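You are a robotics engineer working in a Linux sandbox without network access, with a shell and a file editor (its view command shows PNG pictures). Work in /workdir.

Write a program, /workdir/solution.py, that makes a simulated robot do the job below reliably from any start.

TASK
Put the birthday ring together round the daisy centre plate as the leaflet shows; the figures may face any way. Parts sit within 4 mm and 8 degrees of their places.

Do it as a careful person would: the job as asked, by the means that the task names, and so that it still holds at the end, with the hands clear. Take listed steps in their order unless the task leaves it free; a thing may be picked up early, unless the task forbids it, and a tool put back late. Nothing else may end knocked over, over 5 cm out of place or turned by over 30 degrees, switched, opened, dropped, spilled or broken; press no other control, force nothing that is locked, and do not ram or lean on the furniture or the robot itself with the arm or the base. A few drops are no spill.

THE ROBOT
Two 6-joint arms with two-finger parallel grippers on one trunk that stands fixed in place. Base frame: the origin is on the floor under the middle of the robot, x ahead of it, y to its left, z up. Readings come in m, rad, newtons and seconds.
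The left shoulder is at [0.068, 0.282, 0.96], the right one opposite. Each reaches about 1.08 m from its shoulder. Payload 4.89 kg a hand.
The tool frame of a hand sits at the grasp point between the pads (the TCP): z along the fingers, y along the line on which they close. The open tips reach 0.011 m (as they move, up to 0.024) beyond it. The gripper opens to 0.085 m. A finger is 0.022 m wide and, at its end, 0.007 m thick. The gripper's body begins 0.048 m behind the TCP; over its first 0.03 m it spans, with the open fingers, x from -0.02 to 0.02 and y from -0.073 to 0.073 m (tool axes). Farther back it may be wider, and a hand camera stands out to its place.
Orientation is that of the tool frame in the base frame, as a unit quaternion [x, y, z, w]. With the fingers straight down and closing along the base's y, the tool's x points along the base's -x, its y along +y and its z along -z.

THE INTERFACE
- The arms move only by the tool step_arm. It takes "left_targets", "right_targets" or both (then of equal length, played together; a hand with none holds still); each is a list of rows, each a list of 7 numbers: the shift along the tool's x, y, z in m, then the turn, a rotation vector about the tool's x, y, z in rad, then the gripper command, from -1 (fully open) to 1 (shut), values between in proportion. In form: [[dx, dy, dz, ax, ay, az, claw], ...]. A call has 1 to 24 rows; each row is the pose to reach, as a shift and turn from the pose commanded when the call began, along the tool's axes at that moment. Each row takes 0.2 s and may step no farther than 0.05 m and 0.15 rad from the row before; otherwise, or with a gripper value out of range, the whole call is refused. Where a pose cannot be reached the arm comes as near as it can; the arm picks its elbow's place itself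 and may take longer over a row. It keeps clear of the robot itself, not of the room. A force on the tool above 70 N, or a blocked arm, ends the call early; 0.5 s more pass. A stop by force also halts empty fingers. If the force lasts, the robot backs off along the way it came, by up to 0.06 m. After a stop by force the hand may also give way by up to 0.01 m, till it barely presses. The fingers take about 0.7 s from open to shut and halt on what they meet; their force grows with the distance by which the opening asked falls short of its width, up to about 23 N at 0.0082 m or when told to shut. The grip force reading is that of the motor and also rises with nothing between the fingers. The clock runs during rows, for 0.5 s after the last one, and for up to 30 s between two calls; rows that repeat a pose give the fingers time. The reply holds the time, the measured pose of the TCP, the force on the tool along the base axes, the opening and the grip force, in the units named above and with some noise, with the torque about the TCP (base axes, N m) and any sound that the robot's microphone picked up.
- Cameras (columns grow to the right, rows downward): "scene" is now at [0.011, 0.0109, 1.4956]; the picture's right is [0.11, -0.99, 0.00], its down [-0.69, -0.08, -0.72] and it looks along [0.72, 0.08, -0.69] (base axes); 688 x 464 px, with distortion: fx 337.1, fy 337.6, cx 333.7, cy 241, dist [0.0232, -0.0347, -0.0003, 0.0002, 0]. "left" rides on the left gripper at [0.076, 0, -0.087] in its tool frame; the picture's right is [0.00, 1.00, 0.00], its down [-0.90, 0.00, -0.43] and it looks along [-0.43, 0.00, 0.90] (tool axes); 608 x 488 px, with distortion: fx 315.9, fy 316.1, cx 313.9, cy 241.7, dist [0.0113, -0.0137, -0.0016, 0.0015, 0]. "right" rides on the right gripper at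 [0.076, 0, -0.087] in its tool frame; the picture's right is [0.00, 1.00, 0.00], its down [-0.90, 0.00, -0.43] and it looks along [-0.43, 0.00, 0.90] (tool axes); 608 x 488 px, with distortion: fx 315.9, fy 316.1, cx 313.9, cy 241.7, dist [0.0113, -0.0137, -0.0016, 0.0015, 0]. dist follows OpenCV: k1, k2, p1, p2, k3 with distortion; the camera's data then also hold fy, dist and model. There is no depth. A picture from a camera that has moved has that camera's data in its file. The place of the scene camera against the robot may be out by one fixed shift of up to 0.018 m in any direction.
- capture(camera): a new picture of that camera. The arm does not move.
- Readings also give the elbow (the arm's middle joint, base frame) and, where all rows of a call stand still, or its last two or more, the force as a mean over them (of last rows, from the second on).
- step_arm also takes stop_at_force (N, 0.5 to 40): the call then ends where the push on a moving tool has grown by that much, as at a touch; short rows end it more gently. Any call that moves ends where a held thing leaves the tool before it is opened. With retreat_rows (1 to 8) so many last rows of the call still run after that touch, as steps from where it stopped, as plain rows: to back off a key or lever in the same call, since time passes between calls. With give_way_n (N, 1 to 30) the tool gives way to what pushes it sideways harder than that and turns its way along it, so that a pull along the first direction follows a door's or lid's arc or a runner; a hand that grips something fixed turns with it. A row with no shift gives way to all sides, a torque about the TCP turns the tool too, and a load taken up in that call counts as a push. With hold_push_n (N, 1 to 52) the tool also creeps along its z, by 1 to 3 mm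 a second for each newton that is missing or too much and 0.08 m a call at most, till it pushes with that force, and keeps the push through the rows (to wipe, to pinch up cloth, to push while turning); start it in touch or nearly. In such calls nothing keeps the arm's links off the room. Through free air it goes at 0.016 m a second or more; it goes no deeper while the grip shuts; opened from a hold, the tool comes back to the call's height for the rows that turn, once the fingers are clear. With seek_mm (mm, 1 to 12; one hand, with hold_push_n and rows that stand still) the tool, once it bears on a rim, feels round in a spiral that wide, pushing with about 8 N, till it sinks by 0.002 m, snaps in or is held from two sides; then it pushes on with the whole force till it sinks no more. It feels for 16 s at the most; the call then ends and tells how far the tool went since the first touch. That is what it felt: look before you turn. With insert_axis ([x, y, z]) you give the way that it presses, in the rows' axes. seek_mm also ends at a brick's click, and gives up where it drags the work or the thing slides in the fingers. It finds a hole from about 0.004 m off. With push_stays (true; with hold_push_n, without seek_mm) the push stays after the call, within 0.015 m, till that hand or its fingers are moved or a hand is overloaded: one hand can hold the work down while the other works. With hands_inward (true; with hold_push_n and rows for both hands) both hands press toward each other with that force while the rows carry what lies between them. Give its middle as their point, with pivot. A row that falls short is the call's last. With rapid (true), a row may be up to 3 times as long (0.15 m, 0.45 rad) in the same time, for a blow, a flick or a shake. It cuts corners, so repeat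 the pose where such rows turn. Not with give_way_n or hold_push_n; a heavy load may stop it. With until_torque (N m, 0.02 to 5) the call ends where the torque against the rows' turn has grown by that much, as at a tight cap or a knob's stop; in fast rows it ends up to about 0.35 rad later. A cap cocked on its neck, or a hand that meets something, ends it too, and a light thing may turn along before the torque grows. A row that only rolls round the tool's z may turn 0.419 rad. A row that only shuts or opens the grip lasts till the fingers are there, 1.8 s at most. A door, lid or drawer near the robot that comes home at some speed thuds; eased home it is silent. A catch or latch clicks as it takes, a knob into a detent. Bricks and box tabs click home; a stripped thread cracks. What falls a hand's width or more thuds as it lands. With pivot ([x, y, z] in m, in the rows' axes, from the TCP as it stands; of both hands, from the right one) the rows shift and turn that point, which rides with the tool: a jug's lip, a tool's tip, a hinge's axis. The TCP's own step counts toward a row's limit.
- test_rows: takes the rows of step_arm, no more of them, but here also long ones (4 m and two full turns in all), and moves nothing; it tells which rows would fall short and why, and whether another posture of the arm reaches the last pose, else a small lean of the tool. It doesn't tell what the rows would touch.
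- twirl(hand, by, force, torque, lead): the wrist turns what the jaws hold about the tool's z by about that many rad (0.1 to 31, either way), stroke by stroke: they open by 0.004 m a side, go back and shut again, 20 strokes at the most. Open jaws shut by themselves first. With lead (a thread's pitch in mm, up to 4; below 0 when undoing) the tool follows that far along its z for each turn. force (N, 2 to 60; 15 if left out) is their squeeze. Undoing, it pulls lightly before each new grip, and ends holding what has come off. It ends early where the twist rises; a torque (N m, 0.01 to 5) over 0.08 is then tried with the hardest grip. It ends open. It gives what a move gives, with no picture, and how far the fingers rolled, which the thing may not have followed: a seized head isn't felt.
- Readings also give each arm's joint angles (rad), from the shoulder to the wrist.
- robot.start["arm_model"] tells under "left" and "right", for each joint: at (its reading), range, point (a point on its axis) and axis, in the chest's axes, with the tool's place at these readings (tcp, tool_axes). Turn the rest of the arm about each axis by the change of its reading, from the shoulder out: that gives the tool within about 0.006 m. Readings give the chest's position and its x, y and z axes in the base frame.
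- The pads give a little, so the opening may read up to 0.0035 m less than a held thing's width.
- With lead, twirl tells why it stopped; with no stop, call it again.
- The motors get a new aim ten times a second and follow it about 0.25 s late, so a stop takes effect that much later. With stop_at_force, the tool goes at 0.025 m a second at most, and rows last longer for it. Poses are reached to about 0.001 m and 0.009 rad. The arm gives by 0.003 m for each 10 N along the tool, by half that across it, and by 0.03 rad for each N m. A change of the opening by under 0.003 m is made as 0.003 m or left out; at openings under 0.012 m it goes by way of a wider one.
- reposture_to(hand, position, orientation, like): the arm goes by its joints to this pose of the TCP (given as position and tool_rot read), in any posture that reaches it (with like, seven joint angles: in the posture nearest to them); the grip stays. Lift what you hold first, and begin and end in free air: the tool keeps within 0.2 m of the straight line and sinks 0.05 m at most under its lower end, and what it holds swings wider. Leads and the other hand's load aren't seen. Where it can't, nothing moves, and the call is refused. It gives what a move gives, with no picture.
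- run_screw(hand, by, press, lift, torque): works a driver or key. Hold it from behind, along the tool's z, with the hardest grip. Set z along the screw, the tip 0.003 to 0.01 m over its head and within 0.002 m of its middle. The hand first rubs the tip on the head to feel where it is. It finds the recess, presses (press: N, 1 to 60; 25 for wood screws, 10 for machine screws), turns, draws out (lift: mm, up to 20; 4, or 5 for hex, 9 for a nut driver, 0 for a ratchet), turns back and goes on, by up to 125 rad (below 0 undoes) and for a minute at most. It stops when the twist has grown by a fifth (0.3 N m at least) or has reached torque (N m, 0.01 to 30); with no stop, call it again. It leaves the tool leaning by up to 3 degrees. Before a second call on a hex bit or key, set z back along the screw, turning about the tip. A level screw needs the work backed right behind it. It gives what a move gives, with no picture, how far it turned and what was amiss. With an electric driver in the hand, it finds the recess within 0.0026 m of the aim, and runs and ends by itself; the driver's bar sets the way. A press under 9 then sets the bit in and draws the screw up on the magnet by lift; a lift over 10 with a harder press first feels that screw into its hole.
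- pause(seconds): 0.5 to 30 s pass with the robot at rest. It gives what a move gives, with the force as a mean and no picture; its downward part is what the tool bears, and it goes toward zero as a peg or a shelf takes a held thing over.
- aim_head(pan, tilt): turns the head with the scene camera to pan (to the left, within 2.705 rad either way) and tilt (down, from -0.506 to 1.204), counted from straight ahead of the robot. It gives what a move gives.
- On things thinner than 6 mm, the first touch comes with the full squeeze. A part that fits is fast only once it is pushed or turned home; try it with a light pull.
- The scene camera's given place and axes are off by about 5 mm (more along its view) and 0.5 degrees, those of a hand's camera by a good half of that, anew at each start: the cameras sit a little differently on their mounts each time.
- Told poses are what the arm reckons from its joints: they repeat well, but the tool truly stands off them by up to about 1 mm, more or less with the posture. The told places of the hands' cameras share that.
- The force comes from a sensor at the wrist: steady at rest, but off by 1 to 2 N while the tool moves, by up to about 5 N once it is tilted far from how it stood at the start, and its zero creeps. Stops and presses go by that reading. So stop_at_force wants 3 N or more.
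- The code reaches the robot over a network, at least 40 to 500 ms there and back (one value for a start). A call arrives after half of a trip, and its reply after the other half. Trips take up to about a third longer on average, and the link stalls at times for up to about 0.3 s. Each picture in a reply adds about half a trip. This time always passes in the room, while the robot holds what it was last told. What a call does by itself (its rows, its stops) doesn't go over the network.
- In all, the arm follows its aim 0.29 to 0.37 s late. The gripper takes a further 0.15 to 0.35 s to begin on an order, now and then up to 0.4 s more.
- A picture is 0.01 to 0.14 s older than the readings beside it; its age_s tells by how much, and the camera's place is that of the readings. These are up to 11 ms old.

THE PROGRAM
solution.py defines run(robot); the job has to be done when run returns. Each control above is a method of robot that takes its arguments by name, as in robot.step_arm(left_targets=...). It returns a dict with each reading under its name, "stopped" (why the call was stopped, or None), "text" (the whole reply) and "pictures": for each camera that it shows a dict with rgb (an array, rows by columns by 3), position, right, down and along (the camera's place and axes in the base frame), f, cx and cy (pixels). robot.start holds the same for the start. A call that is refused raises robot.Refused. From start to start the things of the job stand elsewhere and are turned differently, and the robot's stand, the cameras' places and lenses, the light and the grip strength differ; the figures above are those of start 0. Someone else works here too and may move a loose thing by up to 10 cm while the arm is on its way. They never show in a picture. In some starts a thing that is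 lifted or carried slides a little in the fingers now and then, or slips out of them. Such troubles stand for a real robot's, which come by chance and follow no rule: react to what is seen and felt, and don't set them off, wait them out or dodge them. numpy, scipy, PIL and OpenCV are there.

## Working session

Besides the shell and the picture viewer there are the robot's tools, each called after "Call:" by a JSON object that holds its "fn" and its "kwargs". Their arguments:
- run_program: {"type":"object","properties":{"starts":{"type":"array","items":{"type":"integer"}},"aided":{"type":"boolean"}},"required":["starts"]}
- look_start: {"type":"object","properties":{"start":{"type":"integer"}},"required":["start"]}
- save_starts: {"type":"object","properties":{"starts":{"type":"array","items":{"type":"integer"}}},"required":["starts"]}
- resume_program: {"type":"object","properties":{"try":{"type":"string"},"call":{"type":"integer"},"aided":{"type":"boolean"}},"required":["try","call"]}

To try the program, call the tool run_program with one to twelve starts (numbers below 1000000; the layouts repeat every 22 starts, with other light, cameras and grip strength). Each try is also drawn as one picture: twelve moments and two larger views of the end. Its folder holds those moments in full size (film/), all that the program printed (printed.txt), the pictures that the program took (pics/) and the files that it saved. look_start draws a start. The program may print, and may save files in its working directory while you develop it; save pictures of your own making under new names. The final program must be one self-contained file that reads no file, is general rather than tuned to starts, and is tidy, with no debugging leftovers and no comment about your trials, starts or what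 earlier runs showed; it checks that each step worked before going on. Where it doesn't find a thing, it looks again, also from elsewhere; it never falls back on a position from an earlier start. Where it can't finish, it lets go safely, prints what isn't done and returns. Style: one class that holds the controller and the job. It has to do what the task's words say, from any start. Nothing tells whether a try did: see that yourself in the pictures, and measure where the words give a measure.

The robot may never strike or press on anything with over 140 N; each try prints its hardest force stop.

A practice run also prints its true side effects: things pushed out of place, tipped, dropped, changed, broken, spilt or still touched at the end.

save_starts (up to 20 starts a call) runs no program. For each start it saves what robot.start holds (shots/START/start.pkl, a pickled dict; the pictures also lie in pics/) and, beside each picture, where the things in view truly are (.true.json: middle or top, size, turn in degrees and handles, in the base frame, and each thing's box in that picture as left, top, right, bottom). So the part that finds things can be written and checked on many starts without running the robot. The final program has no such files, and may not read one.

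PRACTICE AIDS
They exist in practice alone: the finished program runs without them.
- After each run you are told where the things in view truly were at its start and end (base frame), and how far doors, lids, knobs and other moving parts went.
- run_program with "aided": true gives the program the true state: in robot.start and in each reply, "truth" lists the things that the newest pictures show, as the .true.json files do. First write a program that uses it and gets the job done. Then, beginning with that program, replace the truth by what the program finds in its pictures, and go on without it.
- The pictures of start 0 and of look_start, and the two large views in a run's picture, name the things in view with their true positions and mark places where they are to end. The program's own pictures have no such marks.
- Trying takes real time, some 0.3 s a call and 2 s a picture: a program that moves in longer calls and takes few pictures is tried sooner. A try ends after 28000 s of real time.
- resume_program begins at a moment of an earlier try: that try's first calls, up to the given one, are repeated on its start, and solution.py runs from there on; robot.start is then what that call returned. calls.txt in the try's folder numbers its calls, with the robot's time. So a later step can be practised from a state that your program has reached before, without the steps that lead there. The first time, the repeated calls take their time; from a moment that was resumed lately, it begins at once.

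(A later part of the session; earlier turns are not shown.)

```bash
cd /workdir/w && cat src/35_maps.py src/37_strays.py
```

```text
# ------------------------------------------------------------------------------------- maps of the table

CELL = 0.002
MAP_X, MAP_Y = np.arange(0.48, 1.24, CELL), np.arange(-0.62, 0.74, CELL)
MAP = grid(MAP_X, MAP_Y).reshape(len(MAP_X), len(MAP_Y), 2)


def map_pixels(view, z):
    """Where the view shows each cell of the map at this height, kept for later calls."""
    if z not in view.map_pixels:
        sparse = cv2.resize(MAP, None, fx=0.25, fy=0.25, interpolation=cv2.INTER_AREA)
        pixels = project(view, np.dstack([sparse, np.full(sparse.shape[:2], z)]))
        view.map_pixels = {z: cv2.resize(pixels.astype(np.float32), MAP.shape[1::-1])}
    return view.map_pixels[z]


def colour_map(views, colour, z):
    """For each cell at this height, the share of the views showing it that see the colour there."""
    total, count = np.zeros((2,) + MAP.shape[:2], np.float32)
    for view in views:
        pixels = map_pixels(view, z)
        total += sample(likeness(view, colour) * view.free, pixels)
        count += sample(view.free, pixels)
    return total / (count + 0.3)


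def section(shape, axes, z, half):
    """Picture, seen from above, of where the shape has its colour at this height over its origin."""
    steps = np.arange(-2 * half - 0.5, 2 * half + 1) * CELL / 2
    inside = within(shape, shape.patches[shape.colour].solids, grid(steps, steps, [z]) @ axes, 0)
    return inside.reshape(2 * half + 1, 2, 2 * half + 1, 2).mean((1, 3)).astype(np.float32)


def match_section(seen, allowed, inside, folds, radius, most):
    """The best places and turns of a section among the allowed cells of a colour map."""
    rim = cv2.dilate(inside, cv2.getStructuringElement(cv2.MORPH_ELLIPSE, (9, 9))) - inside
    kernel = inside / inside.sum() - 0.7 * rim / rim.sum()
    half = len(kernel) // 2
    best, turns = np.full(seen.shape, -1.0, np.float32), np.zeros(seen.shape)
    rows, columns = np.nonzero((seen > 0.3) & allowed)
    if not len(rows):
        return []
    window = np.s_[max(rows.min() - half, 0):rows.max() + half, max(columns.min() - half, 0):columns.max() + half]
    count = int(np.ceil(2 * np.pi * radius / folds / (4 * CELL))) if folds else 1
    for angle in np.arange(count) * 2 * np.pi / max(folds, 1) / count:
        turned = cv2.warpAffine(kernel, cv2.getRotationMatrix2D((half, half), np.degrees(angle), 1), kernel.shape)
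        score = cv2.filter2D(seen[window], -1, turned, borderType=cv2.BORDER_CONSTANT)
        turns[window][score > best[window]] = angle
        best[window] = np.maximum(best[window], score)
    places = []
    best[~allowed] = -1
    while len(places) < most and best.max() > 0.15:
        cell = np.unravel_index(best.argmax(), best.shape)
        places.append((MAP[cell], turns[cell]))
        best[np.linalg.norm(MAP - MAP[cell], axis=-1) < max(0.6 * radius, 0.014)] = -1
    return places


LEAFLET_WIDTH, LEAFLET_HEIGHT, LEAFLET_LEAN = 0.42, 0.28, 0.42


def step_maps(views, z):
    """Maps of the colour's change along x and along y, and of the rise in brightness along x."""
    totals, count = np.zeros((3,) + MAP.shape[:2], np.float32), np.zeros(MAP.shape[:2], np.float32)
    for view in views:
        pixels = map_pixels(view, z)
        shown = cv2.erode(sample(view.free, pixels), np.ones((9, 9), np.uint8)) > 0.99
        colour = np.log(sample(view.rgb, pixels) + 10)
        changes = [np.linalg.norm(ndimage.correlate1d(colour, [-1, 0, 1], axis), axis=-1) for axis in (0, 1)]
        rise = ndimage.correlate1d(colour.mean(-1), np.array([0, -1.5, -1.5, 0, 1, 1, 1]) / 3, 0)
        totals += np.minimum([*changes, rise], 0.15) / 0.15 * shown
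        count += shown
    return totals / np.maximum(count, 1), count > 0


def find_table(views, z):
    """The table's front and left edges and the foot of each leaflet that stands on it."""
    (across_x, across_y, rise), shown = step_maps(views, z)
    rows, columns = (MAP_X > 0.52) & (MAP_X < 0.72), (MAP_Y > -0.3) & (MAP_Y < 0.45)
    front = MAP_X[rows][np.percentile(across_x[rows][:, columns], 35, axis=1).argmax()]
    rows, columns = (MAP_X > front + 0.02) & (MAP_X < 1.1), (MAP_Y > 0.4) & (MAP_Y < 0.7)
    left = MAP_Y[columns][np.percentile(across_y[rows][:, columns], 35, axis=0).argmax()]
    evidence = ((np.maximum(rise, 0) - 0.35) * shown).astype(np.float32)
    half = int(LEAFLET_WIDTH / 2 / CELL)
    line = np.zeros((2 * half + 1,) * 2, np.float32)
    line[half] = 1 / len(line)
    angles = np.arange(-0.4, 0.41, 0.0125)
    scores = np.array([cv2.filter2D(evidence[MAP_X > 0.84], -1, cv2.warpAffine(
        line, cv2.getRotationMatrix2D((half, half), np.degrees(angle), 1), line.shape),
        borderType=cv2.BORDER_CONSTANT) for angle in angles])
    cells = MAP[MAP_X > 0.84]
    scores[:, cells[..., 0] < 0.94] = -1
    leaflets = []
    while scores.max() > 0.15:
        angle, *cell = np.unravel_index(scores.argmax(), scores.shape)
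        foot = cells[tuple(cell)]
        leaflets.append(Record(position=np.array([*foot, z]), axes=turn('z', angles[angle])))
        scores[:, np.abs(cells[..., 1] - foot[1]) < 0.9 * LEAFLET_WIDTH] = -1
    return front, left, leaflets


def table_top(table):
    """Mask of the map's cells that lie on the table and before the leaflets."""
    mask = (MAP[..., 0] > table.front) & (MAP[..., 1] < table.left) & (MAP[..., 0] < 1.16)
    for leaflet in table.leaflets:
        local = (MAP - leaflet.position[:2]) @ leaflet.axes[:2, :2]
        mask &= (local[..., 0] < -0.005) | (np.abs(local[..., 1]) > LEAFLET_WIDTH / 2 + 0.005)
    return mask


def cells_of(points):
    """Map column and row of base-frame points, as pixels."""
    return (points[..., 1::-1] - (MAP_Y[0], MAP_X[0])) / CELL


def height_map(things, floor):
    """How high the things stand over the floor in each cell."""
    heights = np.zeros(MAP.shape[:2], np.float32)
    for thing in things:
        for cloud in thing.shape.corners if not is_small(thing) else [thing.shape.points]:
            cloud = in_base(thing, cloud)
            outline = cv2.convexHull(np.round(cells_of(cloud) * 16).astype(np.int32))
            top = np.ceil((cloud[:, 2].max() - floor - 0.4 * MM) / MM) * MM
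            np.maximum(heights, cv2.fillConvexPoly(np.zeros_like(heights), outline, top, shift=4), out=heights)
    return heights


def distance_to(mask):
    return cv2.distanceTransform((~mask).astype(np.uint8), cv2.DIST_L2, 5) * CELL


# ------------------------------------------------------------------------------------- parts that have fallen

DIRECTIONS = 8              # in which edges are told apart
SEARCH_REACH, SEARCH_STEP = 0.028, 0.002


def attitudes(shape):
    """Axes for every way in which a small part may stand, lean or lie, a few millimetres apart at its ends."""
    step = 0.0065 / max(shape.height / 2, 1.2 * shape.radius)
    steepest = np.pi if shape.height < 2 * shape.radius else 2.15
    angles = [(yaw, 0.0, 0.0) for yaw in (np.arange(0, np.pi, 0.35) if shape.folds else [0.0])]
    for lean in np.linspace(0, steepest, int(steepest / step) + 2)[1:]:
        yaws = np.linspace(0, 2 * np.pi, int(2 * np.pi * np.sin(lean) / step) + 1, endpoint=False)
        angles += [(yaw, lean, spin) for yaw in yaws for spin in ((0.0, np.pi / 2) if shape.folds else (0.0,))]
    return leaning(*np.transpose(angles))


def colour_spots(views, colour, table, most):
    """Places over the table where the views agree on a small patch of the colour, the plainest first."""
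    response = np.zeros(MAP.shape[:2], np.float32)
    for z in table.z + np.arange(0.006, 0.04, 0.008):
        seen = colour_map(views, colour, z)
        response = np.maximum(response, cv2.blur(seen, (4, 4)) - cv2.blur(seen, (21, 21)))
    costs = np.where(table_top(table) & (response > 0.15) & (distance_to(table.clutter) > 0.012), -response, np.inf)
    cells = MAP.reshape(-1, 2)
    return cells[cheapest_apart(cells, costs.ravel(), SEARCH_REACH, most)]


def evidence_maps(view, colours):
    """Pictures of how strongly edges run in each direction, then of the likeness to each colour."""
    dx, dy = (cv2.Sobel(cv2.GaussianBlur(view.rgb, (0, 0), 0.7), -1, *order) / 8 for order in ((1, 0), (0, 1)))
    contrast = np.array([np.linalg.norm(dy * np.cos(angle) - dx * np.sin(angle), axis=-1)
                         for angle in np.arange(DIRECTIONS) * np.pi / DIRECTIONS], np.float32)
    strength = contrast / (contrast + 10)
    maps = [*(strength - np.roll(strength, DIRECTIONS // 2, 0)), *(0.3 * likeness(view, colour) for colour in colours)]
    return np.array([cv2.GaussianBlur(image * view.free, (0, 0), 1.2) for image in maps])


def template(thing, view):
    """Rows (column, row, evidence map) of the thing's outline and colours, counted from its middle's pixel."""
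    edges = thing.shape.edges
    toward = (view.position - thing.position) @ thing.axes - edges[:, :3]
    edges = edges[((toward * edges[:, 6:9]).sum(1) > 0) != ((toward * edges[:, 9:12]).sum(1) > 0)]
    beyond = 2 * in_base(thing, edges[:, :3]) - view.position
    edges = edges[~hidden_by(thing, thing.shape.solids, view.position, beyond, -0.25 * MM)]
    edges = edges[np.linspace(0, len(edges) - 1, 48).astype(int)]
    probes = [patch.probes[2::5] for patch in thing.shape.patches.values()]
    points = np.vstack([edges[:, :3] + 1e-4 * edges[:, 3:6], edges[:, :3], *probes, UP * thing.shape.height / 2])
    pixels = project(view, in_base(thing, points))
    dx, dy = (pixels[:48] - pixels[48:96]).T
    maps = [np.round(np.arctan2(dy, dx) * DIRECTIONS / np.pi) % DIRECTIONS]
    maps += [np.full(len(patch), DIRECTIONS + i) for i, patch in enumerate(probes)]
    return np.round(np.c_[pixels[48:-1] - pixels[-1], np.concatenate(maps)]).astype(int)


def search_poses(kind, spot, views, floor, supports, most):
    """The poses near a spot, in any attitude, that best match the views; supports maps the heights to rest on."""
    shape = SHAPES[kind]
    across = np.arange(-SEARCH_REACH, SEARCH_REACH + 1e-6, SEARCH_STEP)
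    centres = grid(spot[0] + across, spot[1] + across, floor + np.arange(0.004, 0.058, SEARCH_STEP))
    centre = np.array([*spot, floor + 0.02])
    spread = np.ones((2 * int(shape.height / 2 / CELL) + 1,) * 2, np.uint8)
    highest = floor + sample(cv2.dilate(supports, spread), cells_of(centres)) + SEARCH_STEP
    lookups = []
    for view in views:
        pixels = np.round(project(view, centres)).astype(int)
        low, size = pixels.min(0), np.ptp(pixels, axis=0) + 1
        shift = np.float32([[1, 0, 100 - low[0]], [0, 1, 100 - low[1]]])
        crops = [cv2.warpAffine(image, shift, size + 200) for image in evidence_maps(view, shape.patches)]
        lookups.append((np.lib.stride_tricks.sliding_window_view(crops, size[::-1], (1, 2)), pixels - low))
    poses = []
    for axes in attitudes(shape):
        pose = make_thing(kind, centre - axes[:, 2] * shape.height / 2, axes)
        lowest = centres[:, 2] + in_base(pose, shape.points)[:, 2].min() - centre[2]
        allowed = np.flatnonzero((lowest > floor - SEARCH_STEP) & (lowest < highest))
        scores = np.zeros(len(allowed))
        for view, (windows, pixels) in zip(views, lookups):
            columns, rows, maps = np.clip(template(pose, view), -100, 100).T
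            scores += windows[maps, rows + 100, columns + 100].mean(0)[pixels[allowed, 1], pixels[allowed, 0]]
        pose.position += centres[allowed[scores.argmax()]] - centre
        pose.mark = scores.max()
        poses.append(pose)
    traits = [np.r_[pose.axes[:, 2], np.abs(pose.axes[:, 0]) * (shape.folds > 0), 30 * middle(pose)] for pose in poses]
    return [poses[i] for i in cheapest_apart(np.array(traits), -np.array([pose.mark for pose in poses]), 0.45, most)]
```

```bash
cd /workdir/w && cat src/40_arm.py src/50_plan.py
```

```text
# ------------------------------------------------------------------------------------- the robot's body
# A stance is (x, y, z, yaw, tilt) of a hand whose fingers close along a level line. At yaw 0 and
# tilt 0 they point down with the camera toward the robot; a positive tilt points them ahead.

FULL_OPENING, PAD_WIDTH = 0.085, 0.022
FINGER_GAP = 0.006          # between an open pad and the part
SIDE = {'left': 1, 'right': -1}
UPPER_ARM, FOREARM, WRIST_OFFSET, WRIST_LINK, HAND_LENGTH = 0.425, 0.392, 0.134, 0.1, 0.242
MOST_STRETCH, MOST_ROLL, MOST_TILT = 0.809, 2.85, 1.05
CAMERA = np.array([0.076, 0, -0.087])
PALM = np.vstack(box(-22, 22, -44, 44, -85, -48))


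def claw_for(opening):
    return float(np.clip(1 - 2 * opening / FULL_OPENING, -1, 1))


def finger_tip(opening):
    """How far the finger tips reach beyond the grasp point."""
    return np.sqrt(0.0575 ** 2 - (opening / 2 - 0.0055) ** 2) - 0.033


def finger_lofts(opening):
    """One finger's pad, its backing and the links that carry it, in the tool frame."""
    pad, tip = opening / 2 / MM, finger_tip(opening) / MM

    def cut(half, inner, outer, z):
        return level([(-half, inner), (half, inner), (half, outer), (-half, outer)], z)

    knuckle = cut(20, pad, pad + 31, tip - 46)
    return [(cut(11, pad, pad + 14, tip - 7), cut(11, pad, pad + 7, tip)), box(-11, 11, pad, pad + 14, tip - 36, tip - 7),
            (knuckle, cut(14, pad, pad + 16, tip - 36)), (cut(20, 0, 56 + 0.4 * pad, -78), knuckle)]


def finger_clouds(opening):
    return [np.vstack(loft) * (1, side, 1) for loft in finger_lofts(opening) for side in (1, -1)]


def surface_points(loft, step):
    """Points spread over the faces of a four-sided loft."""
    low, high = loft
    counts = [int(np.ceil(np.linalg.norm(span) / step)) + 1 for span in (low[1] - low[0], low[3] - low[0], high[0] - low[0])]
    shares = grid(*[np.linspace(0, 1, count) for count in counts])
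    a, b, c = shares[(shares % 1 == 0).any(1)].T[..., None]
    corners = low[:, None] * (1 - c) + high[:, None] * c
    return (corners[0] * (1 - a) + corners[1] * a) * (1 - b) + (corners[3] * (1 - a) + corners[2] * a) * b


def hand_points(opening):
    """Points on the fingers, the gripper's body and the camera, in the tool frame."""
    finger = np.vstack([surface_points(loft, step) for loft, step in zip(finger_lofts(opening), (0.006, 0.008, 0.012, 0.02))])
    body = [box(-38, 38, -46, 46, -125, -70), box(-24, 24, -46, 46, -70, -46), box(-62, -38, -30, 30, -128, -77),
            box(38, 64, -12, 12, -120, -92), box(62, 100, -20, 20, -118, -80)]
    return np.vstack([finger, finger * (1, -1, 1), *[surface_points(loft, 0.016) for loft in body]])


def tool_axes(stances):
    return turn('z', stances[..., 3]) @ turn('y', -stances[..., 4]) * (-1, 1, -1)


def stance_of(position, axes):
    yaw = np.arctan2(-axes[..., 0, 1], axes[..., 1, 1])
    tilt = np.arctan2(axes[..., 0, 2] * np.cos(yaw) + axes[..., 1, 2] * np.sin(yaw), -axes[..., 2, 2])
    return np.concatenate([position, yaw[..., None], tilt[..., None]], -1)


def raised(stances, lift):
    return stances + np.multiply.outer(lift, (0, 0, 1, 0, 0))


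def posture(hand, stances):
    """How the arm stands for each stance: its bearing, stretch and wrist roll, and balls round its links."""
    axes = tool_axes(stances)
    along, side = axes[..., 2], SIDE[hand]
    shoulder = np.array([0.06, 0.42 * side, 0.96])
    wrist = stances[..., :3] - HAND_LENGTH * along
    offset = wrist - shoulder
    bearing = np.arctan2(offset[..., 1], offset[..., 0]) + side * np.arcsin(
        np.minimum(WRIST_OFFSET / np.linalg.norm(offset[..., :2], axis=-1), 1))
    sideways = turn('z', bearing)[..., 1]
    link = unit(np.cross(along, sideways))
    knee = wrist - WRIST_LINK * link
    forearm_end = knee + side * WRIST_OFFSET * sideways
    stretch = np.linalg.norm(forearm_end - shoulder, axis=-1, keepdims=True)
    outward = (forearm_end - shoulder) / stretch
    run = np.minimum((stretch ** 2 + UPPER_ARM ** 2 - FOREARM ** 2) / (2 * stretch), UPPER_ARM)
    elbow = shoulder + outward * run + np.cross(outward, sideways) * np.sqrt(UPPER_ARM ** 2 - run ** 2)
    balls = [(wrist + 0.08 * along, 0.042), (wrist, 0.055), (knee, 0.055), ((knee + forearm_end) / 2, 0.045),
             (forearm_end - side * 0.007 * sideways, 0.065)]
    balls += [(forearm_end + share * (elbow - forearm_end), 0.048) for share in (0.2, 0.4, 0.6)]
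    return Record(bearing=bearing, stretch=stretch[..., 0], roll=np.arccos(np.clip(-(link * axes[..., 0]).sum(-1), -1, 1)),
                  centres=np.stack([centre for centre, _ in balls], -2), radii=np.array([radius for _, radius in balls]))


def unwound(hand, stance):
    """The same stance with the yaw at which the wrist's last joint takes it up."""
    bearing = posture(hand, stance).bearing
    return np.r_[stance[:3], bearing + wrap(stance[3] - bearing), stance[4]]


def eased(path, step, angle_step):
    """Stances along a polygon that set off and arrive gently and keep within the given steps."""
    spans = np.diff(path, axis=0)
    rows = np.maximum(np.linalg.norm(spans[:, :3], axis=1) / step, np.linalg.norm(spans[:, 3:], axis=1) / angle_step)
    along = np.r_[0, np.cumsum(rows + 1e-9)]
    count = int(np.ceil(along[-1] + 1))
    speeds = np.minimum(np.minimum(np.arange(count), np.arange(count)[::-1]) + 0.5, 1)
    marks = np.cumsum(speeds) / speeds.sum() * along[-1]
    return np.array([np.interp(marks, along, column) for column in path.T]).T


# ------------------------------------------------------------------------------------- grips

TILTS = np.radians([0, 8, -8, 15, -15, 22, -22, 29, -29, 35, -35, 41, -41])
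YAWS = np.radians(np.arange(0, 360, 15))


def make_grip(centre, yaw, tilt, width, floor, cost=0.0, slack=0.004):
    """A hand's pose with the pads centred on a point and ending at the floor height.

    The fingers may close by the slack beyond the width and still hold the part as meant.
    """
    lean, rise = max(abs(tilt), 1e-6), centre[2] - floor
    back = -rise * np.tan(lean)
    ahead = min(rise / np.tan(lean), back + PAD_WIDTH / np.cos(lean))
    sign = 1 if tilt >= 0 else -1
    axes = tool_axes(np.array([0, 0, 0, yaw, tilt]))
    corner = centre - turn('z', yaw) @ (sign * (back + ahead) / 2, 0, rise)
    position = corner - axes @ (sign * PAD_WIDTH / 2, 0, finger_tip(width))
    return Record(position=position, axes=axes, width=width, centre=centre, cost=cost, slack=slack)


def upright_grips(kind):
    """Every way to hold an upright part that also leaves room for the fingers where it belongs."""
    if kind in RING_ORDER:
        holds = [((*(arc(RING_MIDDLE, angle, angle, 1)[0] - (RING_MIDDLE, 0)), RING_HEIGHT), angle + side * np.pi / 2,
                  50.5, 10, 3 * abs(angle)) for angle in np.radians([0, 16, -16, 30, -30]) for side in (1, -1)]
    elif kind == 'plate':
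        holds = [((*arc(72.2, angle, angle, 1)[0], 17), angle + side * np.pi / 2, 14.7, 10, 0)
                 for angle in np.arange(4) * np.pi / 2 for side in (1, -1)]
    elif SHAPES[kind].folds:
        holds = [((0, 0, 36), quarter * np.pi / 2, 32 if quarter % 2 else 8, 24.5, 4 * (quarter % 2)) for quarter in range(4)]
    else:
        height, width, floor = {'holder': (21, 15.6, 15.7), 'candle': (50, 12, 35), 'fir': (31, 27, 21)}[kind]
        holds = [((0, 0, height), yaw, width, floor, 0) for yaw in YAWS]
    return [make_grip(np.array(centre) * MM, yaw, tilt, width * MM, floor * MM, cost)
            for centre, yaw, width, floor, cost in holds for tilt in TILTS]


GRIPS = {kind: upright_grips(kind) for kind in SHAPES if kind != 'rack'}


def fallen_grips(thing, ways):
    """Grips, in the frame of a part that has fallen, for rows (centre, yaw, tilt, width, slack) in the base frame."""
    grips = [make_grip(centre, yaw, tilt, width, centre[2] - depth, cost, slack)
             for centre, yaw, tilt, width, slack in ways for depth, cost in ((0.008, 0), (0.004, 2))]
    for grip in grips:
        grip.position, grip.centre = (np.array([grip.position, grip.centre]) - thing.position) @ thing.axes
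        grip.axes = thing.axes.T @ grip.axes
    return grips


def square_grips(thing):
    """Ways to hold a fallen part square across its axis, from the side of its tip, so that it can be stood up."""
    shape, (yaw, _, spin) = thing.shape, attitude(thing)
    if shape.folds:
        holds = [(37 * MM, np.ptp(shape.points[:, 0]) if abs(np.sin(spin)) > 0.5 else 8 * MM)]
    else:
        holds = [(z * MM, 2 * shape.radius) for z in {'holder': [13.5], 'fir': [31], 'candle': [50, 40, 30]}[thing.kind]]
    return fallen_grips(thing, [(in_base(thing, z * UP), yaw + (side > 0) * np.pi, side * tilt, width, min(0.007, width / 2))
                                for z, width in holds for side in (1, -1) for tilt in np.radians(np.arange(0, 57, 8))])


def loose_grips(thing):
    """Ways to pinch a fallen part from any side; it may swing round in the fingers, but it can be fetched."""
    ways = []
    for yaw in YAWS:
        across = turn('z', yaw)[:, 1]
        extent = (in_base(thing, thing.shape.points) - middle(thing)) @ across
        centre, width = middle(thing) + across * (extent.max() + extent.min()) / 2, np.ceil(np.ptp(extent) / 0.004) * 0.004
        ways += [(centre, yaw, tilt, width, width - 0.005) for tilt in np.radians([0, 15, -15, 29, -29, 41, -41])
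                 if width <= FULL_OPENING - 2 * FINGER_GAP]
    return fallen_grips(thing, ways)


def grips_on(thing):
    return square_grips(thing) if is_small(thing) and not is_upright(thing) else GRIPS[thing.kind]


def next_rest(thing):
    """Axes of the attitude, next on the way to upright, in which a fallen part lies still on the table."""
    _, lean, spin = attitude(thing)
    rest = np.radians({'holder': 64.5, 'fir': 79.5, 'candle': 90}.get(thing.kind, 97))
    return leaning(0, rest, spin) if lean > rest + 0.2 else np.eye(3)


def hooks_at(bearing):
    """Ways to set the finger tips behind a piece, at this bearing from its centre of mass."""
    centre = (turn('z', bearing)[:, 0] * (57 if np.cos(bearing) > 0 else 44) + (-7, 0, RING_HEIGHT)) * MM
    return [make_grip(centre, bearing + yaw, tilt, 0.0, 0.006)
            for yaw in np.radians(np.arange(-60, 61, 15)) for tilt in TILTS[TILTS > 0]]


def grip_stance(thing, grip):
    return stance_of(in_base(thing, grip.position), thing.axes @ grip.axes)


# ------------------------------------------------------------------------------------- planning

LEAST_ROOM = 0.003          # between the robot and anything else
CLUTTER_HEIGHT = 0.024      # taken for whatever lies on the table and is no part of the kit


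def make_field(things, table):
    """What stands on the table, as distances to the cells that reach each height."""
    heights = np.maximum(height_map(things, table.z), table.clutter * np.float32(CLUTTER_HEIGHT))
    levels = np.unique(heights[heights > 0])
    return Record(table=table, top=heights.max(), levels=[(z, distance_to(heights >= z)) for z in levels])


def room_around(field, points, radii):
    """Free room round balls; heights are known better than places and count threefold."""
    table = field.table
    height = points[..., 2] - radii - table.z
    past_left = points[..., 1] + radii - table.left
    door_handle = np.maximum(np.maximum(0.015 - past_left, points[..., 0] - radii - table.front - 0.02), height - 0.31)
    room = np.minimum(np.minimum(3 * height, 0.065 - past_left), door_handle)
    for leaflet in table.leaflets:
        ahead, aside, above = np.moveaxis((points - leaflet.position) @ leaflet.axes, -1, 0)
        outside = np.maximum((LEAFLET_LEAN * above - ahead) * 0.92, np.abs(aside) - LEAFLET_WIDTH / 2 - 0.005)
        room = np.minimum(room, np.maximum(outside, above - LEAFLET_HEIGHT) - radii - 0.008)
    low = height < field.top + 0.005
    cells = np.clip(cells_of(points[low]), 0, (len(MAP_Y) - 1, len(MAP_X) - 1))
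    height, radii, least = height[low], np.broadcast_to(radii, low.shape)[low], room[low]
    for z, distance in field.levels:
        beside = sample(distance, cells) - CELL / 2 - radii
        least = np.minimum(least, np.hypot(np.maximum(beside, 0), 3 * np.maximum(height - z, 0)))
    room[low] = least
    return room


def stance_room(field, hand, stances, opening):
    """The least room that arm and hand have in each stance."""
    arm = posture(hand, stances)
    points = hand_points(opening) @ np.swapaxes(tool_axes(stances), 1, 2) + stances[:, None, :3]
    return np.minimum(room_around(field, points, 0.0).min(1), room_around(field, arm.centres, arm.radii).min(1))


def stance_costs(field, hand, stances, widths):
    """How awkward each stance is, with the way straight up from it; infinite where it is impossible."""
    rows = np.concatenate([stances, np.broadcast_to(widths, stances.shape[:-1])[..., None]], -1).reshape(-1, 6)
    rows[:, 3] = wrap(rows[:, 3])
    rows, inverse = np.unique(np.round(rows, 4), axis=0, return_inverse=True)
    arm, lifted = posture(hand, rows[:, :5]), posture(hand, raised(rows[:, :5], 0.105))
    stretch = np.maximum(arm.stretch, lifted.stretch)
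    possible = (stretch < MOST_STRETCH) & (np.maximum(arm.roll, np.abs(wrap(rows[:, 3] - arm.bearing))) < MOST_ROLL)
    possible &= np.abs(rows[:, 4]) < MOST_TILT
    room = np.zeros(len(rows))
    for width in np.unique(rows[possible, 5]):
        group = possible & (rows[:, 5] == width)
        room[group] = stance_room(field, hand, rows[group, :5], width + 2 * FINGER_GAP)
    costs = (3 * np.maximum((0.012 - room) / 0.009, 0) ** 2 + 2 * np.maximum((stretch - 0.78) / 0.029, 0) ** 2
             + 0.1 * arm.roll + 0.5 * (rows[:, 4] / 0.3) ** 2)
    return np.where(room >= LEAST_ROOM, costs, np.inf)[inverse].reshape(stances.shape[:-1])


def grip_costs(field, hand, poses, grips):
    """The cost of each grip (columns) on a part in each of the poses (rows)."""
    origins, axes = np.array([pose.position for pose in poses]), np.array([pose.axes for pose in poses])
    positions = np.einsum('pij,gj->pgi', axes, [grip.position for grip in grips]) + origins[:, None]
    turned = axes[:, None] @ np.array([grip.axes for grip in grips])
    costs = stance_costs(field, hand, stance_of(positions, turned), np.array([grip.width for grip in grips]))
    return np.where(np.abs(turned[..., 2, 1]) < 0.25, costs + 100 * turned[..., 2, 1] ** 2, np.inf)


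def all_turns(kind, place, axes=np.eye(3)):
    """A part resting at one place, in every turn about the vertical that is tried."""
    return [resting(kind, place, turned @ axes) for turned in turn('z', YAWS)]


def footprint_room(distance, pose):
    """The least value of a distance map under a part."""
    return sample(distance, cells_of(in_base(pose, pose.shape.points))).min()


def cheapest_apart(points, costs, apart, most):
    """Indices of the cheapest points, none nearer to an earlier one than given."""
    chosen, costs = [], costs.copy()
    while len(chosen) < most and np.isfinite(costs).any():
        chosen.append(costs.argmin())
        costs[np.linalg.norm(points - points[chosen[-1]], axis=1) < apart] = np.inf
    return chosen


def cheapest(moves):
    return min(moves, key=lambda move: move.cost)


def grip_of(load):
    """The grip in which a load is held."""
    return Record(position=-load.position @ load.axes, axes=load.axes.T, width=load.width, cost=0.0)
```

```bash
cd /workdir/w && cat src/60_class.py
```

```text
# ------------------------------------------------------------------------------------- the job

# What the kit holds, in the order in which it is sought.
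KIT = {'rack': 1, 'plate': 1, **dict.fromkeys(RING_ORDER, 1), 'holder': 4, 'fir': 1, 'heart': 1, 'ladybird': 1,
       'daisy': 1, 'candle': 4}
PARK = {'left': np.array([0.42, 0.3, 1.02, 0, 0]), 'right': np.array([0.42, -0.4, 1.02, 0, 0])}
HUB = {'left': (0.62, 0.08), 'right': (0.62, -0.12)}
SURVEY = {
    'left': [(0.715, 0.27, 1.04, 0, 0), (0.85, 0.27, 1.01, 0, 0.2), (0.8, 0.245, 0.975, -1.57, 0),
             (0.9, 0.07, 0.99, 0, 0.3), (0.88, 0.2, 0.94, 2.5, -0.15), (0.78, 0.215, 0.995, 1.57, 0.25),
             (0.7, 0.14, 0.99, 0, -0.4)],
    'right': [(0.715, -0.15, 1.04, 0, 0), (0.85, -0.15, 1.01, 0, 0.2), (0.8, -0.225, 0.975, 1.57, 0),
              (0.72, -0.06, 0.99, 0, -0.4), (0.76, -0.045, 0.995, -1.57, 0.25), (0.86, -0.145, 0.94, -2.3, -0.15)],
}
LIKELY, SURE = 0.54, 0.7    # marks of a finding
EASY = 4.0          # cost up to which a part is carried straight to its place
MOST_SETBACKS = 8   # in a row, with no part gained
MOST_DETOURS = 8    # moves in a row that put no part in


class RingBuilder:
    """Drives the robot through the job. A step that fails raises RuntimeError, and a new survey follows."""

    def __init__(self, robot):
        self.robot = robot
        self.reading = dict(robot.start)
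        self.claw = {hand: -1.0 for hand in HANDS}
        self.mount = {hand: np.zeros(6) for hand in HANDS}
        self.calibrated = False
        self.table = Record(z=0.74, front=0.6, left=0.55, leaflets=[], clutter=np.zeros(MAP.shape[:2], bool))
        self.things = []
        self.load = None
        self.handled = None
        self.surveys = 0
        self.random = np.random.default_rng(0)

    # --------------------------------------------------------------------------------- moving

    def pose(self, hand):
        return np.array(self.reading[hand + '_position']), Rotation.from_quat(self.reading[hand + '_tool_rot']).as_matrix()

    def stance(self, hand):
        return unwound(hand, stance_of(*self.pose(hand)))

    def follow(self, hand, stances, **options):
        """Play the stances as rows; returns why the arm stopped early, if it did."""
        position, axes = self.pose(hand)
        for rows in np.array_split(stances, int(np.ceil(len(stances) / 20))):
            turns = Rotation.from_matrix(axes.T @ tool_axes(rows)).as_rotvec()
            targets = np.c_[(rows[:, :3] - position) @ axes, turns, np.full(len(rows), self.claw[hand])]
            self.reading.update(self.robot.step_arm(**{hand + '_targets': targets.tolist()}, **options))
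            self.track_load()
            if self.reading['stopped']:
                return self.reading['stopped']
            position, axes = rows[-1, :3], tool_axes(rows[-1])
        return None

    def glide(self, hand, path):
        """Go through free air along the stances, and check that the hand arrived."""
        rows = eased(np.vstack([self.stance(hand), path]), 0.032 if self.load else 0.045, 0.12)
        stopped = self.follow(hand, np.vstack([rows, rows[-1]]))
        if stopped or np.linalg.norm(self.pose(hand)[0] - rows[-1, :3]) > 0.015:
            raise RuntimeError(f'the {hand} hand did not arrive: {stopped or "out of reach"}')

    def feel_down(self, hand, stance, step):
        """Go gently to the stance or to a touch; returns by how much the hand stayed above it."""
        self.follow(hand, eased(np.array([self.stance(hand), unwound(hand, stance)]), step, 0.05), stop_at_force=5)
        return self.pose(hand)[0][2] - stance[2]

    def set_opening(self, hand, opening):
        self.claw[hand] = claw_for(opening)
        self.reading.update(self.robot.step_arm(**{hand + '_targets': [[0.0] * 6 + [self.claw[hand]]] * 2}))

    def track_load(self):
        """Keep the held part's pose up to date, and notice when it is gone."""
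        if self.load:
            load = self.load
            position, axes = self.pose(load.hand)
            load.thing.position, load.thing.axes = position + axes @ load.position, axes @ load.axes
            if self.reading[load.hand + '_opening'] < load.width - min(0.006, load.width / 2):
                self.load = None
                raise RuntimeError(f'the {load.thing.kind} slipped out of the fingers')

    def standing(self, *apart):
        """The known things but for the held one and those named."""
        apart = (*apart, self.load.thing) if self.load else apart
        return [thing for thing in self.things if not any(thing is other for other in apart)]

    def aloft(self, stances, height):
        """The stances, raised if need be so that the hand and its load clear this height over the table."""
        points = hand_points(0.0)
        if self.load:
            points = np.vstack([points, in_base(self.load, self.load.thing.shape.points)])
        lowest = stances[:, 2] + (tool_axes(stances)[:, 2] @ points.T).min(1)
        return raised(stances, np.maximum(self.table.z + height + 0.015 - lowest, 0))

    def passable(self, hand, stances, field):
        """Which stances are within reach and leave room for the hand and its load."""
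        fine = posture(hand, stances).stretch < MOST_STRETCH
        fine &= stance_room(field, hand, stances, self.reading[hand + '_opening']) >= LEAST_ROOM
        if self.load:
            cloud = in_base(self.load, self.load.thing.shape.points[::4]) @ np.swapaxes(tool_axes(stances), 1, 2)
            fine &= room_around(field, cloud + stances[:, None, :3], 0.0).min(1) >= LEAST_ROOM
        return fine

    def travel(self, hand, goal, opening=None):
        """Go up, across and down to the stance, drawn in toward the robot where reach or room ask for it."""
        if goal is not PARK[hand]:
            self.park(HANDS[1 - HANDS.index(hand)])
        field = make_field(self.standing(), self.table)
        here, goal = self.stance(hand), unwound(hand, goal)
        line = self.aloft(np.linspace(*self.aloft(np.array([here, goal]), field.top), 17), field.top)
        if line[0, 2] > here[2] + 2 * MM:
            self.glide(hand, line[:1])
        if opening is not None:
            self.claw[hand] = claw_for(opening)
        inward = np.c_[HUB[hand] - line[:, :2], np.zeros((len(line), 3))]
        shares = np.linspace(0, 1, 21)
        fine = self.passable(hand, (line[:, None] + shares[:, None] * inward[:, None]).reshape(-1, 5), field)
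        needed = np.where(fine.reshape(len(line), -1), shares, 1).min(1)
        needed[[0, -1]] = 0
        pull = ndimage.maximum_filter1d(needed, 5) + 0.03 * (needed.max() > 0)
        self.glide(hand, np.vstack([(line + pull[:, None] * inward)[1:-1], line[-1]]))
        if line[-1, 2] > goal[2] + MM:
            self.glide(hand, [goal])

    def park(self, hand):
        if np.linalg.norm(self.pose(hand)[0] - PARK[hand][:3]) > 0.03:
            self.travel(hand, PARK[hand], FULL_OPENING)

    # --------------------------------------------------------------------------------- seeing

    def look(self, hand):
        self.reading.update(self.robot.capture(camera=hand))
        self.track_load()
        return self.make_view(hand, self.reading['pictures'][hand], self.reading)

    def make_view(self, hand, picture, reading):
        left, _, right = np.linalg.svd(np.c_[picture['right'], picture['down'], picture['along']])
        view = Record(hand=hand, told_position=np.array(picture['position']), told_axes=left @ right,
                      focal=np.array([picture['f'], picture.get('fy', picture['f'])]),
                      centre=np.array([picture['cx'], picture['cy']]), distortion=picture.get('dist', np.zeros(5)),
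                      tool_position=np.array(reading[hand + '_position']), opening=reading[hand + '_opening'],
                      tool_axes=Rotation.from_quat(reading[hand + '_tool_rot']).as_matrix(),
                      rgb=np.asarray(picture['rgb'], np.float32)[..., :3], nudge=np.zeros(3), likeness={})
        self.aim(view)
        self.balance(view)
        return view

    def aim(self, view):
        """Set the view's place from the camera's calibration, and mask the gripper out of it."""
        mount = self.mount[view.hand]
        view.position = view.told_position + view.told_axes @ mount[:3] + view.nudge
        view.axes = view.told_axes @ Rotation.from_rotvec(mount[3:]).as_matrix()
        view.map_pixels = {}
        gripper = [cloud @ view.tool_axes.T + view.tool_position + view.nudge
                   for cloud in (*finger_clouds(view.opening), PALM)]
        view.free = (~silhouette(view, gripper, 5 if self.calibrated else 25)).astype(np.float32)

    def balance(self, view):
        """Work out hue, saturation and brightness with the grey of the table as the reference."""
        smooth = cv2.GaussianBlur(view.rgb, (0, 0), 0.7) + 1
        pixels = project(view, grid(np.arange(0.62, 0.98, 0.012), np.arange(-0.34, 0.5, 0.012), [self.table.z]))
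        colours = sample(smooth, pixels[sample(view.free, pixels) > 0.99])
        tints = np.log(colours[:, ::2] / colours[:, 1:2])
        grey = (np.abs(tints).max(1) < 0.3) & (colours.max(1) < 250) & (colours.min(1) > 60)
        alike = np.linalg.norm(tints[grey, None] - tints[grey], axis=-1) < 0.04
        reference = np.median(colours[grey][alike[alike.sum(1).argmax()]], 0) if grey.any() else np.full(3, 170.0)
        hue, saturation, value = cv2.split(cv2.cvtColor((smooth / reference).astype(np.float32), cv2.COLOR_RGB2HSV))
        bare = ((saturation < 0.1) & (value > 0.4)) * view.free
        local = (cv2.blur(value * bare, (51, 51)) + 0.02) / (cv2.blur(bare, (51, 51)) + 0.02)
        view.hsv = np.where(hue > 290, hue - 360, hue), saturation, value / local

    def candidates(self, kind, views, allowed, most):
        """Likely upright poses of a kind of part, by its colour."""
        shape = SHAPES[kind]
        seen = colour_map(views, shape.colour, self.table.z + shape.level)
        inside = section(shape, np.eye(3), shape.level, int(shape.radius / CELL) + 6)
        return [make_thing(kind, (*place, self.table.z), turn('z', angle))
                for place, angle in match_section(seen, allowed, inside, shape.folds, shape.radius, most)]

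    def calibrate(self, views, anchors):
        """Adjust the table's height, the cameras' mounts and the anchors' poses until the views agree."""
        spread = np.r_[0.02, np.tile([0.005] * 3 + [0.008] * 3, 2), np.tile([0.02, 0.02, 0.2], len(anchors)), np.full(3 * len(views), 0.25 * MM)]
        so_far = np.zeros(len(spread))
        for search, window in ((0.014, 3.0), (0.005, 2.5), (0, 2.0), (0, 1.5), (0, 1.5)):
            rows, offsets = [np.zeros((0, len(spread)))], [[]]
            for v, view in enumerate(views):
                for a, anchor in enumerate(anchors):
                    scan = scan_edges(anchor, view, anchors[:a] + anchors[a + 1:], 22 if search else 3)
                    if len(scan.points) < 40:
                        continue
                    slopes = motion_slopes(scan, anchor.position)
                    guess = best_motion(scan, slopes, trial_motions(anchor.shape, search, 4 * search))
                    offset, found = nearest_edges(scan, slopes @ guess, window)
                    row = np.zeros((len(offset), len(spread)))
                    mount, pose, nudge = 1 + 6 * HANDS.index(view.hand), 13 + 3 * a, 13 + 3 * (len(anchors) + v)
                    row[:, 0] = slopes[:, 2]
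                    row[:, mount:mount + 6] = -motion_slopes(scan, view.position) @ np.kron(np.eye(2), view.told_axes)
                    row[:, pose:pose + 3] = slopes[:, [0, 1, 5]]
                    row[:, nudge:nudge + 3] = -scan.slope
                    rows.append(row[found])
                    offsets.append(offset[found])
            step = solve(np.vstack(rows), np.concatenate(offsets), spread, so_far)
            so_far += step
            self.table.z += step[0]
            self.mount = {hand: self.mount[hand] + step[1 + 6 * i:7 + 6 * i] for i, hand in enumerate(HANDS)}
            self.calibrated |= not search
            poses, nudges = np.split(step[13:].reshape(-1, 3), [len(anchors)])
            for anchor, (x, y, angle) in zip(anchors, poses):
                displace(anchor, np.array([x, y, step[0], 0, 0, angle]))
            for view, nudge in zip(views, nudges):
                view.nudge += nudge
                self.aim(view)

    def examine(self, guess, views, others, turns=(0,)):
        """Fit an upright guess, in the best of the given turns, to the nearest views that show it."""
        showing = views_of(guess, views, others, 5)
        trials = [make_thing(guess.kind, guess.position, turn('z', angle) @ guess.axes) for angle in turns]
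        for trial in trials if showing else ():
            motions = trial_motions(trial.shape, 0.005, 0.4 if is_small(trial) else 0.08)
            mark_fit(trial, showing, others, (0.003, 0.003, 0.001, 0, 0, 0.2), motions)
        return surest(trials)[0]

    def settle(self, guess):
        """The guess, upright on the table or, if it is small and within the rack, on its top or in a hole."""
        foot = np.array([*guess.position[:2], self.table.z])
        for rack in self.of_kind('rack') if is_small(guess) else ():
            local = (foot + 5 * MM * UP - rack.position) @ rack.axes
            if depth_outside(rack.shape.solids, local[None]).min() < 0:
                in_hole = np.linalg.norm(RACK_HOLES * MM - local[:2], axis=1).min() < 0.007
                foot[2] += RACK_FLOOR * MM if in_hole else rack.shape.height
        return make_thing(guess.kind, foot, turn('z', heading(guess.axes)))

    def adopt(self, trials, before=None):
        """Add the best trials to the known things; a small part that was not there before has to be sure."""
        for trial in surest(trials):
            new = before is not None and not any(
                thing.kind == trial.kind and thing is not self.handled and is_upright(thing)
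                and np.linalg.norm(thing.position - trial.position) < 0.004 for thing in before)
            if (trial.kind in self.unseen() and trial.mark > (SURE if new and is_small(trial) else LIKELY)
                    and not any(clash(trial, thing) for thing in self.things)):
                self.things.append(trial)

    def seek(self, kind, views, before):
        """Find the upright parts of a kind: in the ring, where they were before, or by their colour."""
        later = list(KIT)[list(KIT).index(kind) + 1:]
        others = self.things + [thing for thing in before if thing.kind in later and thing is not self.handled
                                and (thing.host or not is_small(thing))]
        turns = np.arange(4) * np.pi / 2 / SHAPES[kind].folds if SHAPES[kind].folds and kind not in ('rack', *RING_ORDER) else (0,)
        for host in self.hosts(kind):
            for frame in quarter_turns(host) if kind in RING_ORDER else [host]:
                trial = self.examine(seat(kind, frame), views, others, turns)
                trial.host = host
                if sits(trial, frame):
                    self.adopt([trial], before)
        if kind not in self.unseen():
            return []
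        missing = KIT[kind] - len(self.of_kind(kind))
        vacant = distance_to(height_map(self.standing(*self.of_kind('rack')), self.table.z) > 0) > 0.005
        guesses = [thing for thing in before if thing.kind == kind and not thing.host and is_upright(thing)]
        guesses += self.candidates(kind, views, table_top(self.table) & vacant, missing + 14)
        trials = []
        for guess in guesses:
            if not any(trial.mark > SURE and clash(guess, trial) for trial in trials):
                trials.append(self.examine(self.settle(guess), views, others, turns))
            if sum(trial.mark > SURE for trial in trials) >= missing:
                break
        self.adopt(trials, before)
        return surest(trials)[:missing + 2]

    def search(self, guess, views):
        """The best pose, in any attitude, of a part near the guess."""
        kind, showing = guess.kind, views_of(guess, views, self.things, 6)
        trials = [make_thing(kind, guess.position, guess.axes)]
        if not showing:
            return trials[0]
        if is_small(guess):
            supports = height_map([thing for thing in self.things if not is_small(thing)], self.table.z)
            trials = search_poses(kind, middle(guess)[:2], showing, self.table.z, supports, 8)
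            trials += [make_thing(kind, 2 * middle(trial) - trial.position, trial.axes * (1, -1, -1))
                       for trial in trials[:2] if trial.axes[2, 2] < 0.6]
        spread = np.array([0.002] * 3 + [0.15] * 3 if is_small(guess) else [0.01, 0.01, 0.016, 0.2, 0.2, 0.1])
        for trial in trials:
            for scale in (1, 0) if is_small(guess) else (1, 0.6, 0.4, 0.25, 0.15, 0):
                motions = self.random.uniform(-scale, scale, (1 + int(2000 * scale), 6)) * spread
                mark_fit(trial, showing, self.things, spread, np.vstack([np.zeros(6), motions]))
            trial.mark *= not any(clash(trial, thing) for thing in self.things)
        return surest(trials)[0]

    def leads(self, kind, views, hints):
        """Guesses at where a missing part has got to: the hints, patches of its colour, and round where it was held."""
        yield from hints
        shape, held = SHAPES[kind], self.handled
        if not is_small(make_thing(kind, np.zeros(3), np.eye(3))):
            yield from self.candidates(kind, views, table_top(self.table), 2)
            return
        spots = list(colour_spots(views, shape.colour, self.table, 24))
        if held and held.kind == kind:
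            spots[8:8] = middle(held)[:2] + 1.7 * SEARCH_REACH * grid([0, -1, 1], [0, -1, 1])
        for spot in spots:
            if not any(np.linalg.norm(middle(thing)[:2] - spot) < 0.008 for thing in self.things if is_small(thing)):
                yield make_thing(kind, (*spot, self.table.z + 0.012), np.eye(3))

    def look_round(self, thing):
        """Close views of the thing's place, from sides as different as the arms can take up."""
        stances = grid([0], [0], [0], YAWS[::2], [-0.3, 0, 0.25, 0.5])
        stances[:, :3] = middle(thing) - (0.08 + thing.shape.radius) * tool_axes(stances)[..., 2]
        stances = self.aloft(stances, 0.09)
        sides = unit(stances[:, :3] + tool_axes(stances) @ CAMERA - middle(thing))
        field = make_field(self.things, self.table)
        costs = [stance_costs(field, hand, stances, FULL_OPENING - 2 * FINGER_GAP) + 3 * (SIDE[hand] * thing.position[1] < 0)
                 for hand in HANDS]
        views = []
        for index in sorted(cheapest_apart(np.vstack([sides, sides]), np.concatenate(costs), 0.45, 4)):
            hand = HANDS[index // len(stances)]
            self.travel(hand, stances[index % len(stances)], FULL_OPENING)
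            views.append(self.look(hand))
        return views

    def hunt(self, kind, views, hints):
        """Find a part that may have fallen: first in the views at hand, then for certain from close by."""
        trials = []
        for guess in self.leads(kind, views, hints):
            trials.append(self.search(guess, views))
            if trials[-1].mark > SURE:
                break
        places = np.reshape([middle(trial) for trial in trials], (-1, 3))
        doubts = np.array([-trial.mark if trial.mark > 0.15 else np.inf for trial in trials])
        findings = []
        for index in cheapest_apart(places, doubts, 0.02, 3):
            findings.append(self.search(trials[index], views + self.look_round(trials[index])))
            if findings[-1].mark > SURE:
                break
        for thing in surest(findings):
            if thing.mark > LIKELY:
                centre = middle(thing)
                if is_small(thing):
                    thing.axes = turn('z', heading(thing.axes)) if is_upright(thing) else leaning(*attitude(thing))
                thing.position += centre - middle(thing)
                thing.host = next((host for host in self.vacancies(kind) if is_small(thing) and sits(thing, host)), None)
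                self.things.append(thing)
                return True
        return False

    def take_stock(self, views):
        """Find the table and every part anew."""
        table, before, self.things = self.table, self.things, []
        if not self.calibrated:
            work_area = (MAP[..., 0] > 0.55) & (MAP[..., 0] < 1.12) & (MAP[..., 1] > -0.45)
            before = [anchor for kind in ('rack', 'plate', *RING_ORDER) for anchor in self.candidates(kind, views, work_area, 1)]
            self.calibrate(views, before)
            table.front, table.left, table.leaflets = find_table(views, table.z)
        near_misses = [trial for kind in KIT for trial in self.seek(kind, views, before) if trial.mark > 0.4]
        for kind in self.unseen():
            while kind in self.unseen():
                hints = [thing for thing in near_misses + before if thing.kind == kind and not any(
                    np.linalg.norm(middle(other) - middle(thing)) < 0.008 for other in self.of_kind(kind))]
                if not self.hunt(kind, views, [hint if hint.host else self.settle(hint) for hint in hints]):
                    break
        self.read_ring()
        if not self.unseen():
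            self.note_clutter(views)

    def note_clutter(self, views):
        """Map what else lies on the table."""
        table = self.table
        clouds = [in_base(thing, cloud) for thing in self.things for cloud in thing.shape.corners]
        for view in views:
            view.free = view.free * ~silhouette(view, clouds, 3)
        stray = (colour_map(views, 'tinted', table.z) > 0.6) & table_top(table)
        stray &= distance_to(height_map(self.things, table.z) > 0) > 0.008
        table.clutter = ndimage.binary_opening(stray, np.ones((4, 4)))

    def survey(self):
        """Look over the table with both hands, each time from somewhat different places, until all is found."""
        for _ in range(3):
            views = []
            for hand in HANDS:
                for stance in SURVEY[hand]:
                    shift = self.random.uniform(-1, 1, 5) * (0.025, 0.04, 0, 0.25, 0) - (0.025, 0, 0, 0, 0)
                    self.travel(hand, stance + shift * (self.surveys > 0), FULL_OPENING)
                    views.append(self.look(hand))
            self.surveys += 1
            self.take_stock(views)
            if not self.unseen():
                return

    def unseen(self):
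        return [kind for kind, count in KIT.items() if len(self.of_kind(kind)) < count]

    def confirm(self, thing, view, reach=0.006):
        """Fit a known thing to a close view; False if the view does not bear it out."""
        trial, others = make_thing(thing.kind, thing.position, thing.axes), [t for t in self.things if t is not thing]
        motions = trial_motions(thing.shape, reach, 0.2 if is_small(thing) else 0.06)
        share, count = fit_edges(trial, [view], others, (0.003, 0.003, 0.0004, 0, 0, 0.1), motions)
        if count < 20 or share < (0.45 if colour_share(trial, [view], others) > 0.3 else 0.75):
            return False
        thing.position, thing.axes = trial.position, trial.axes
        return True
```

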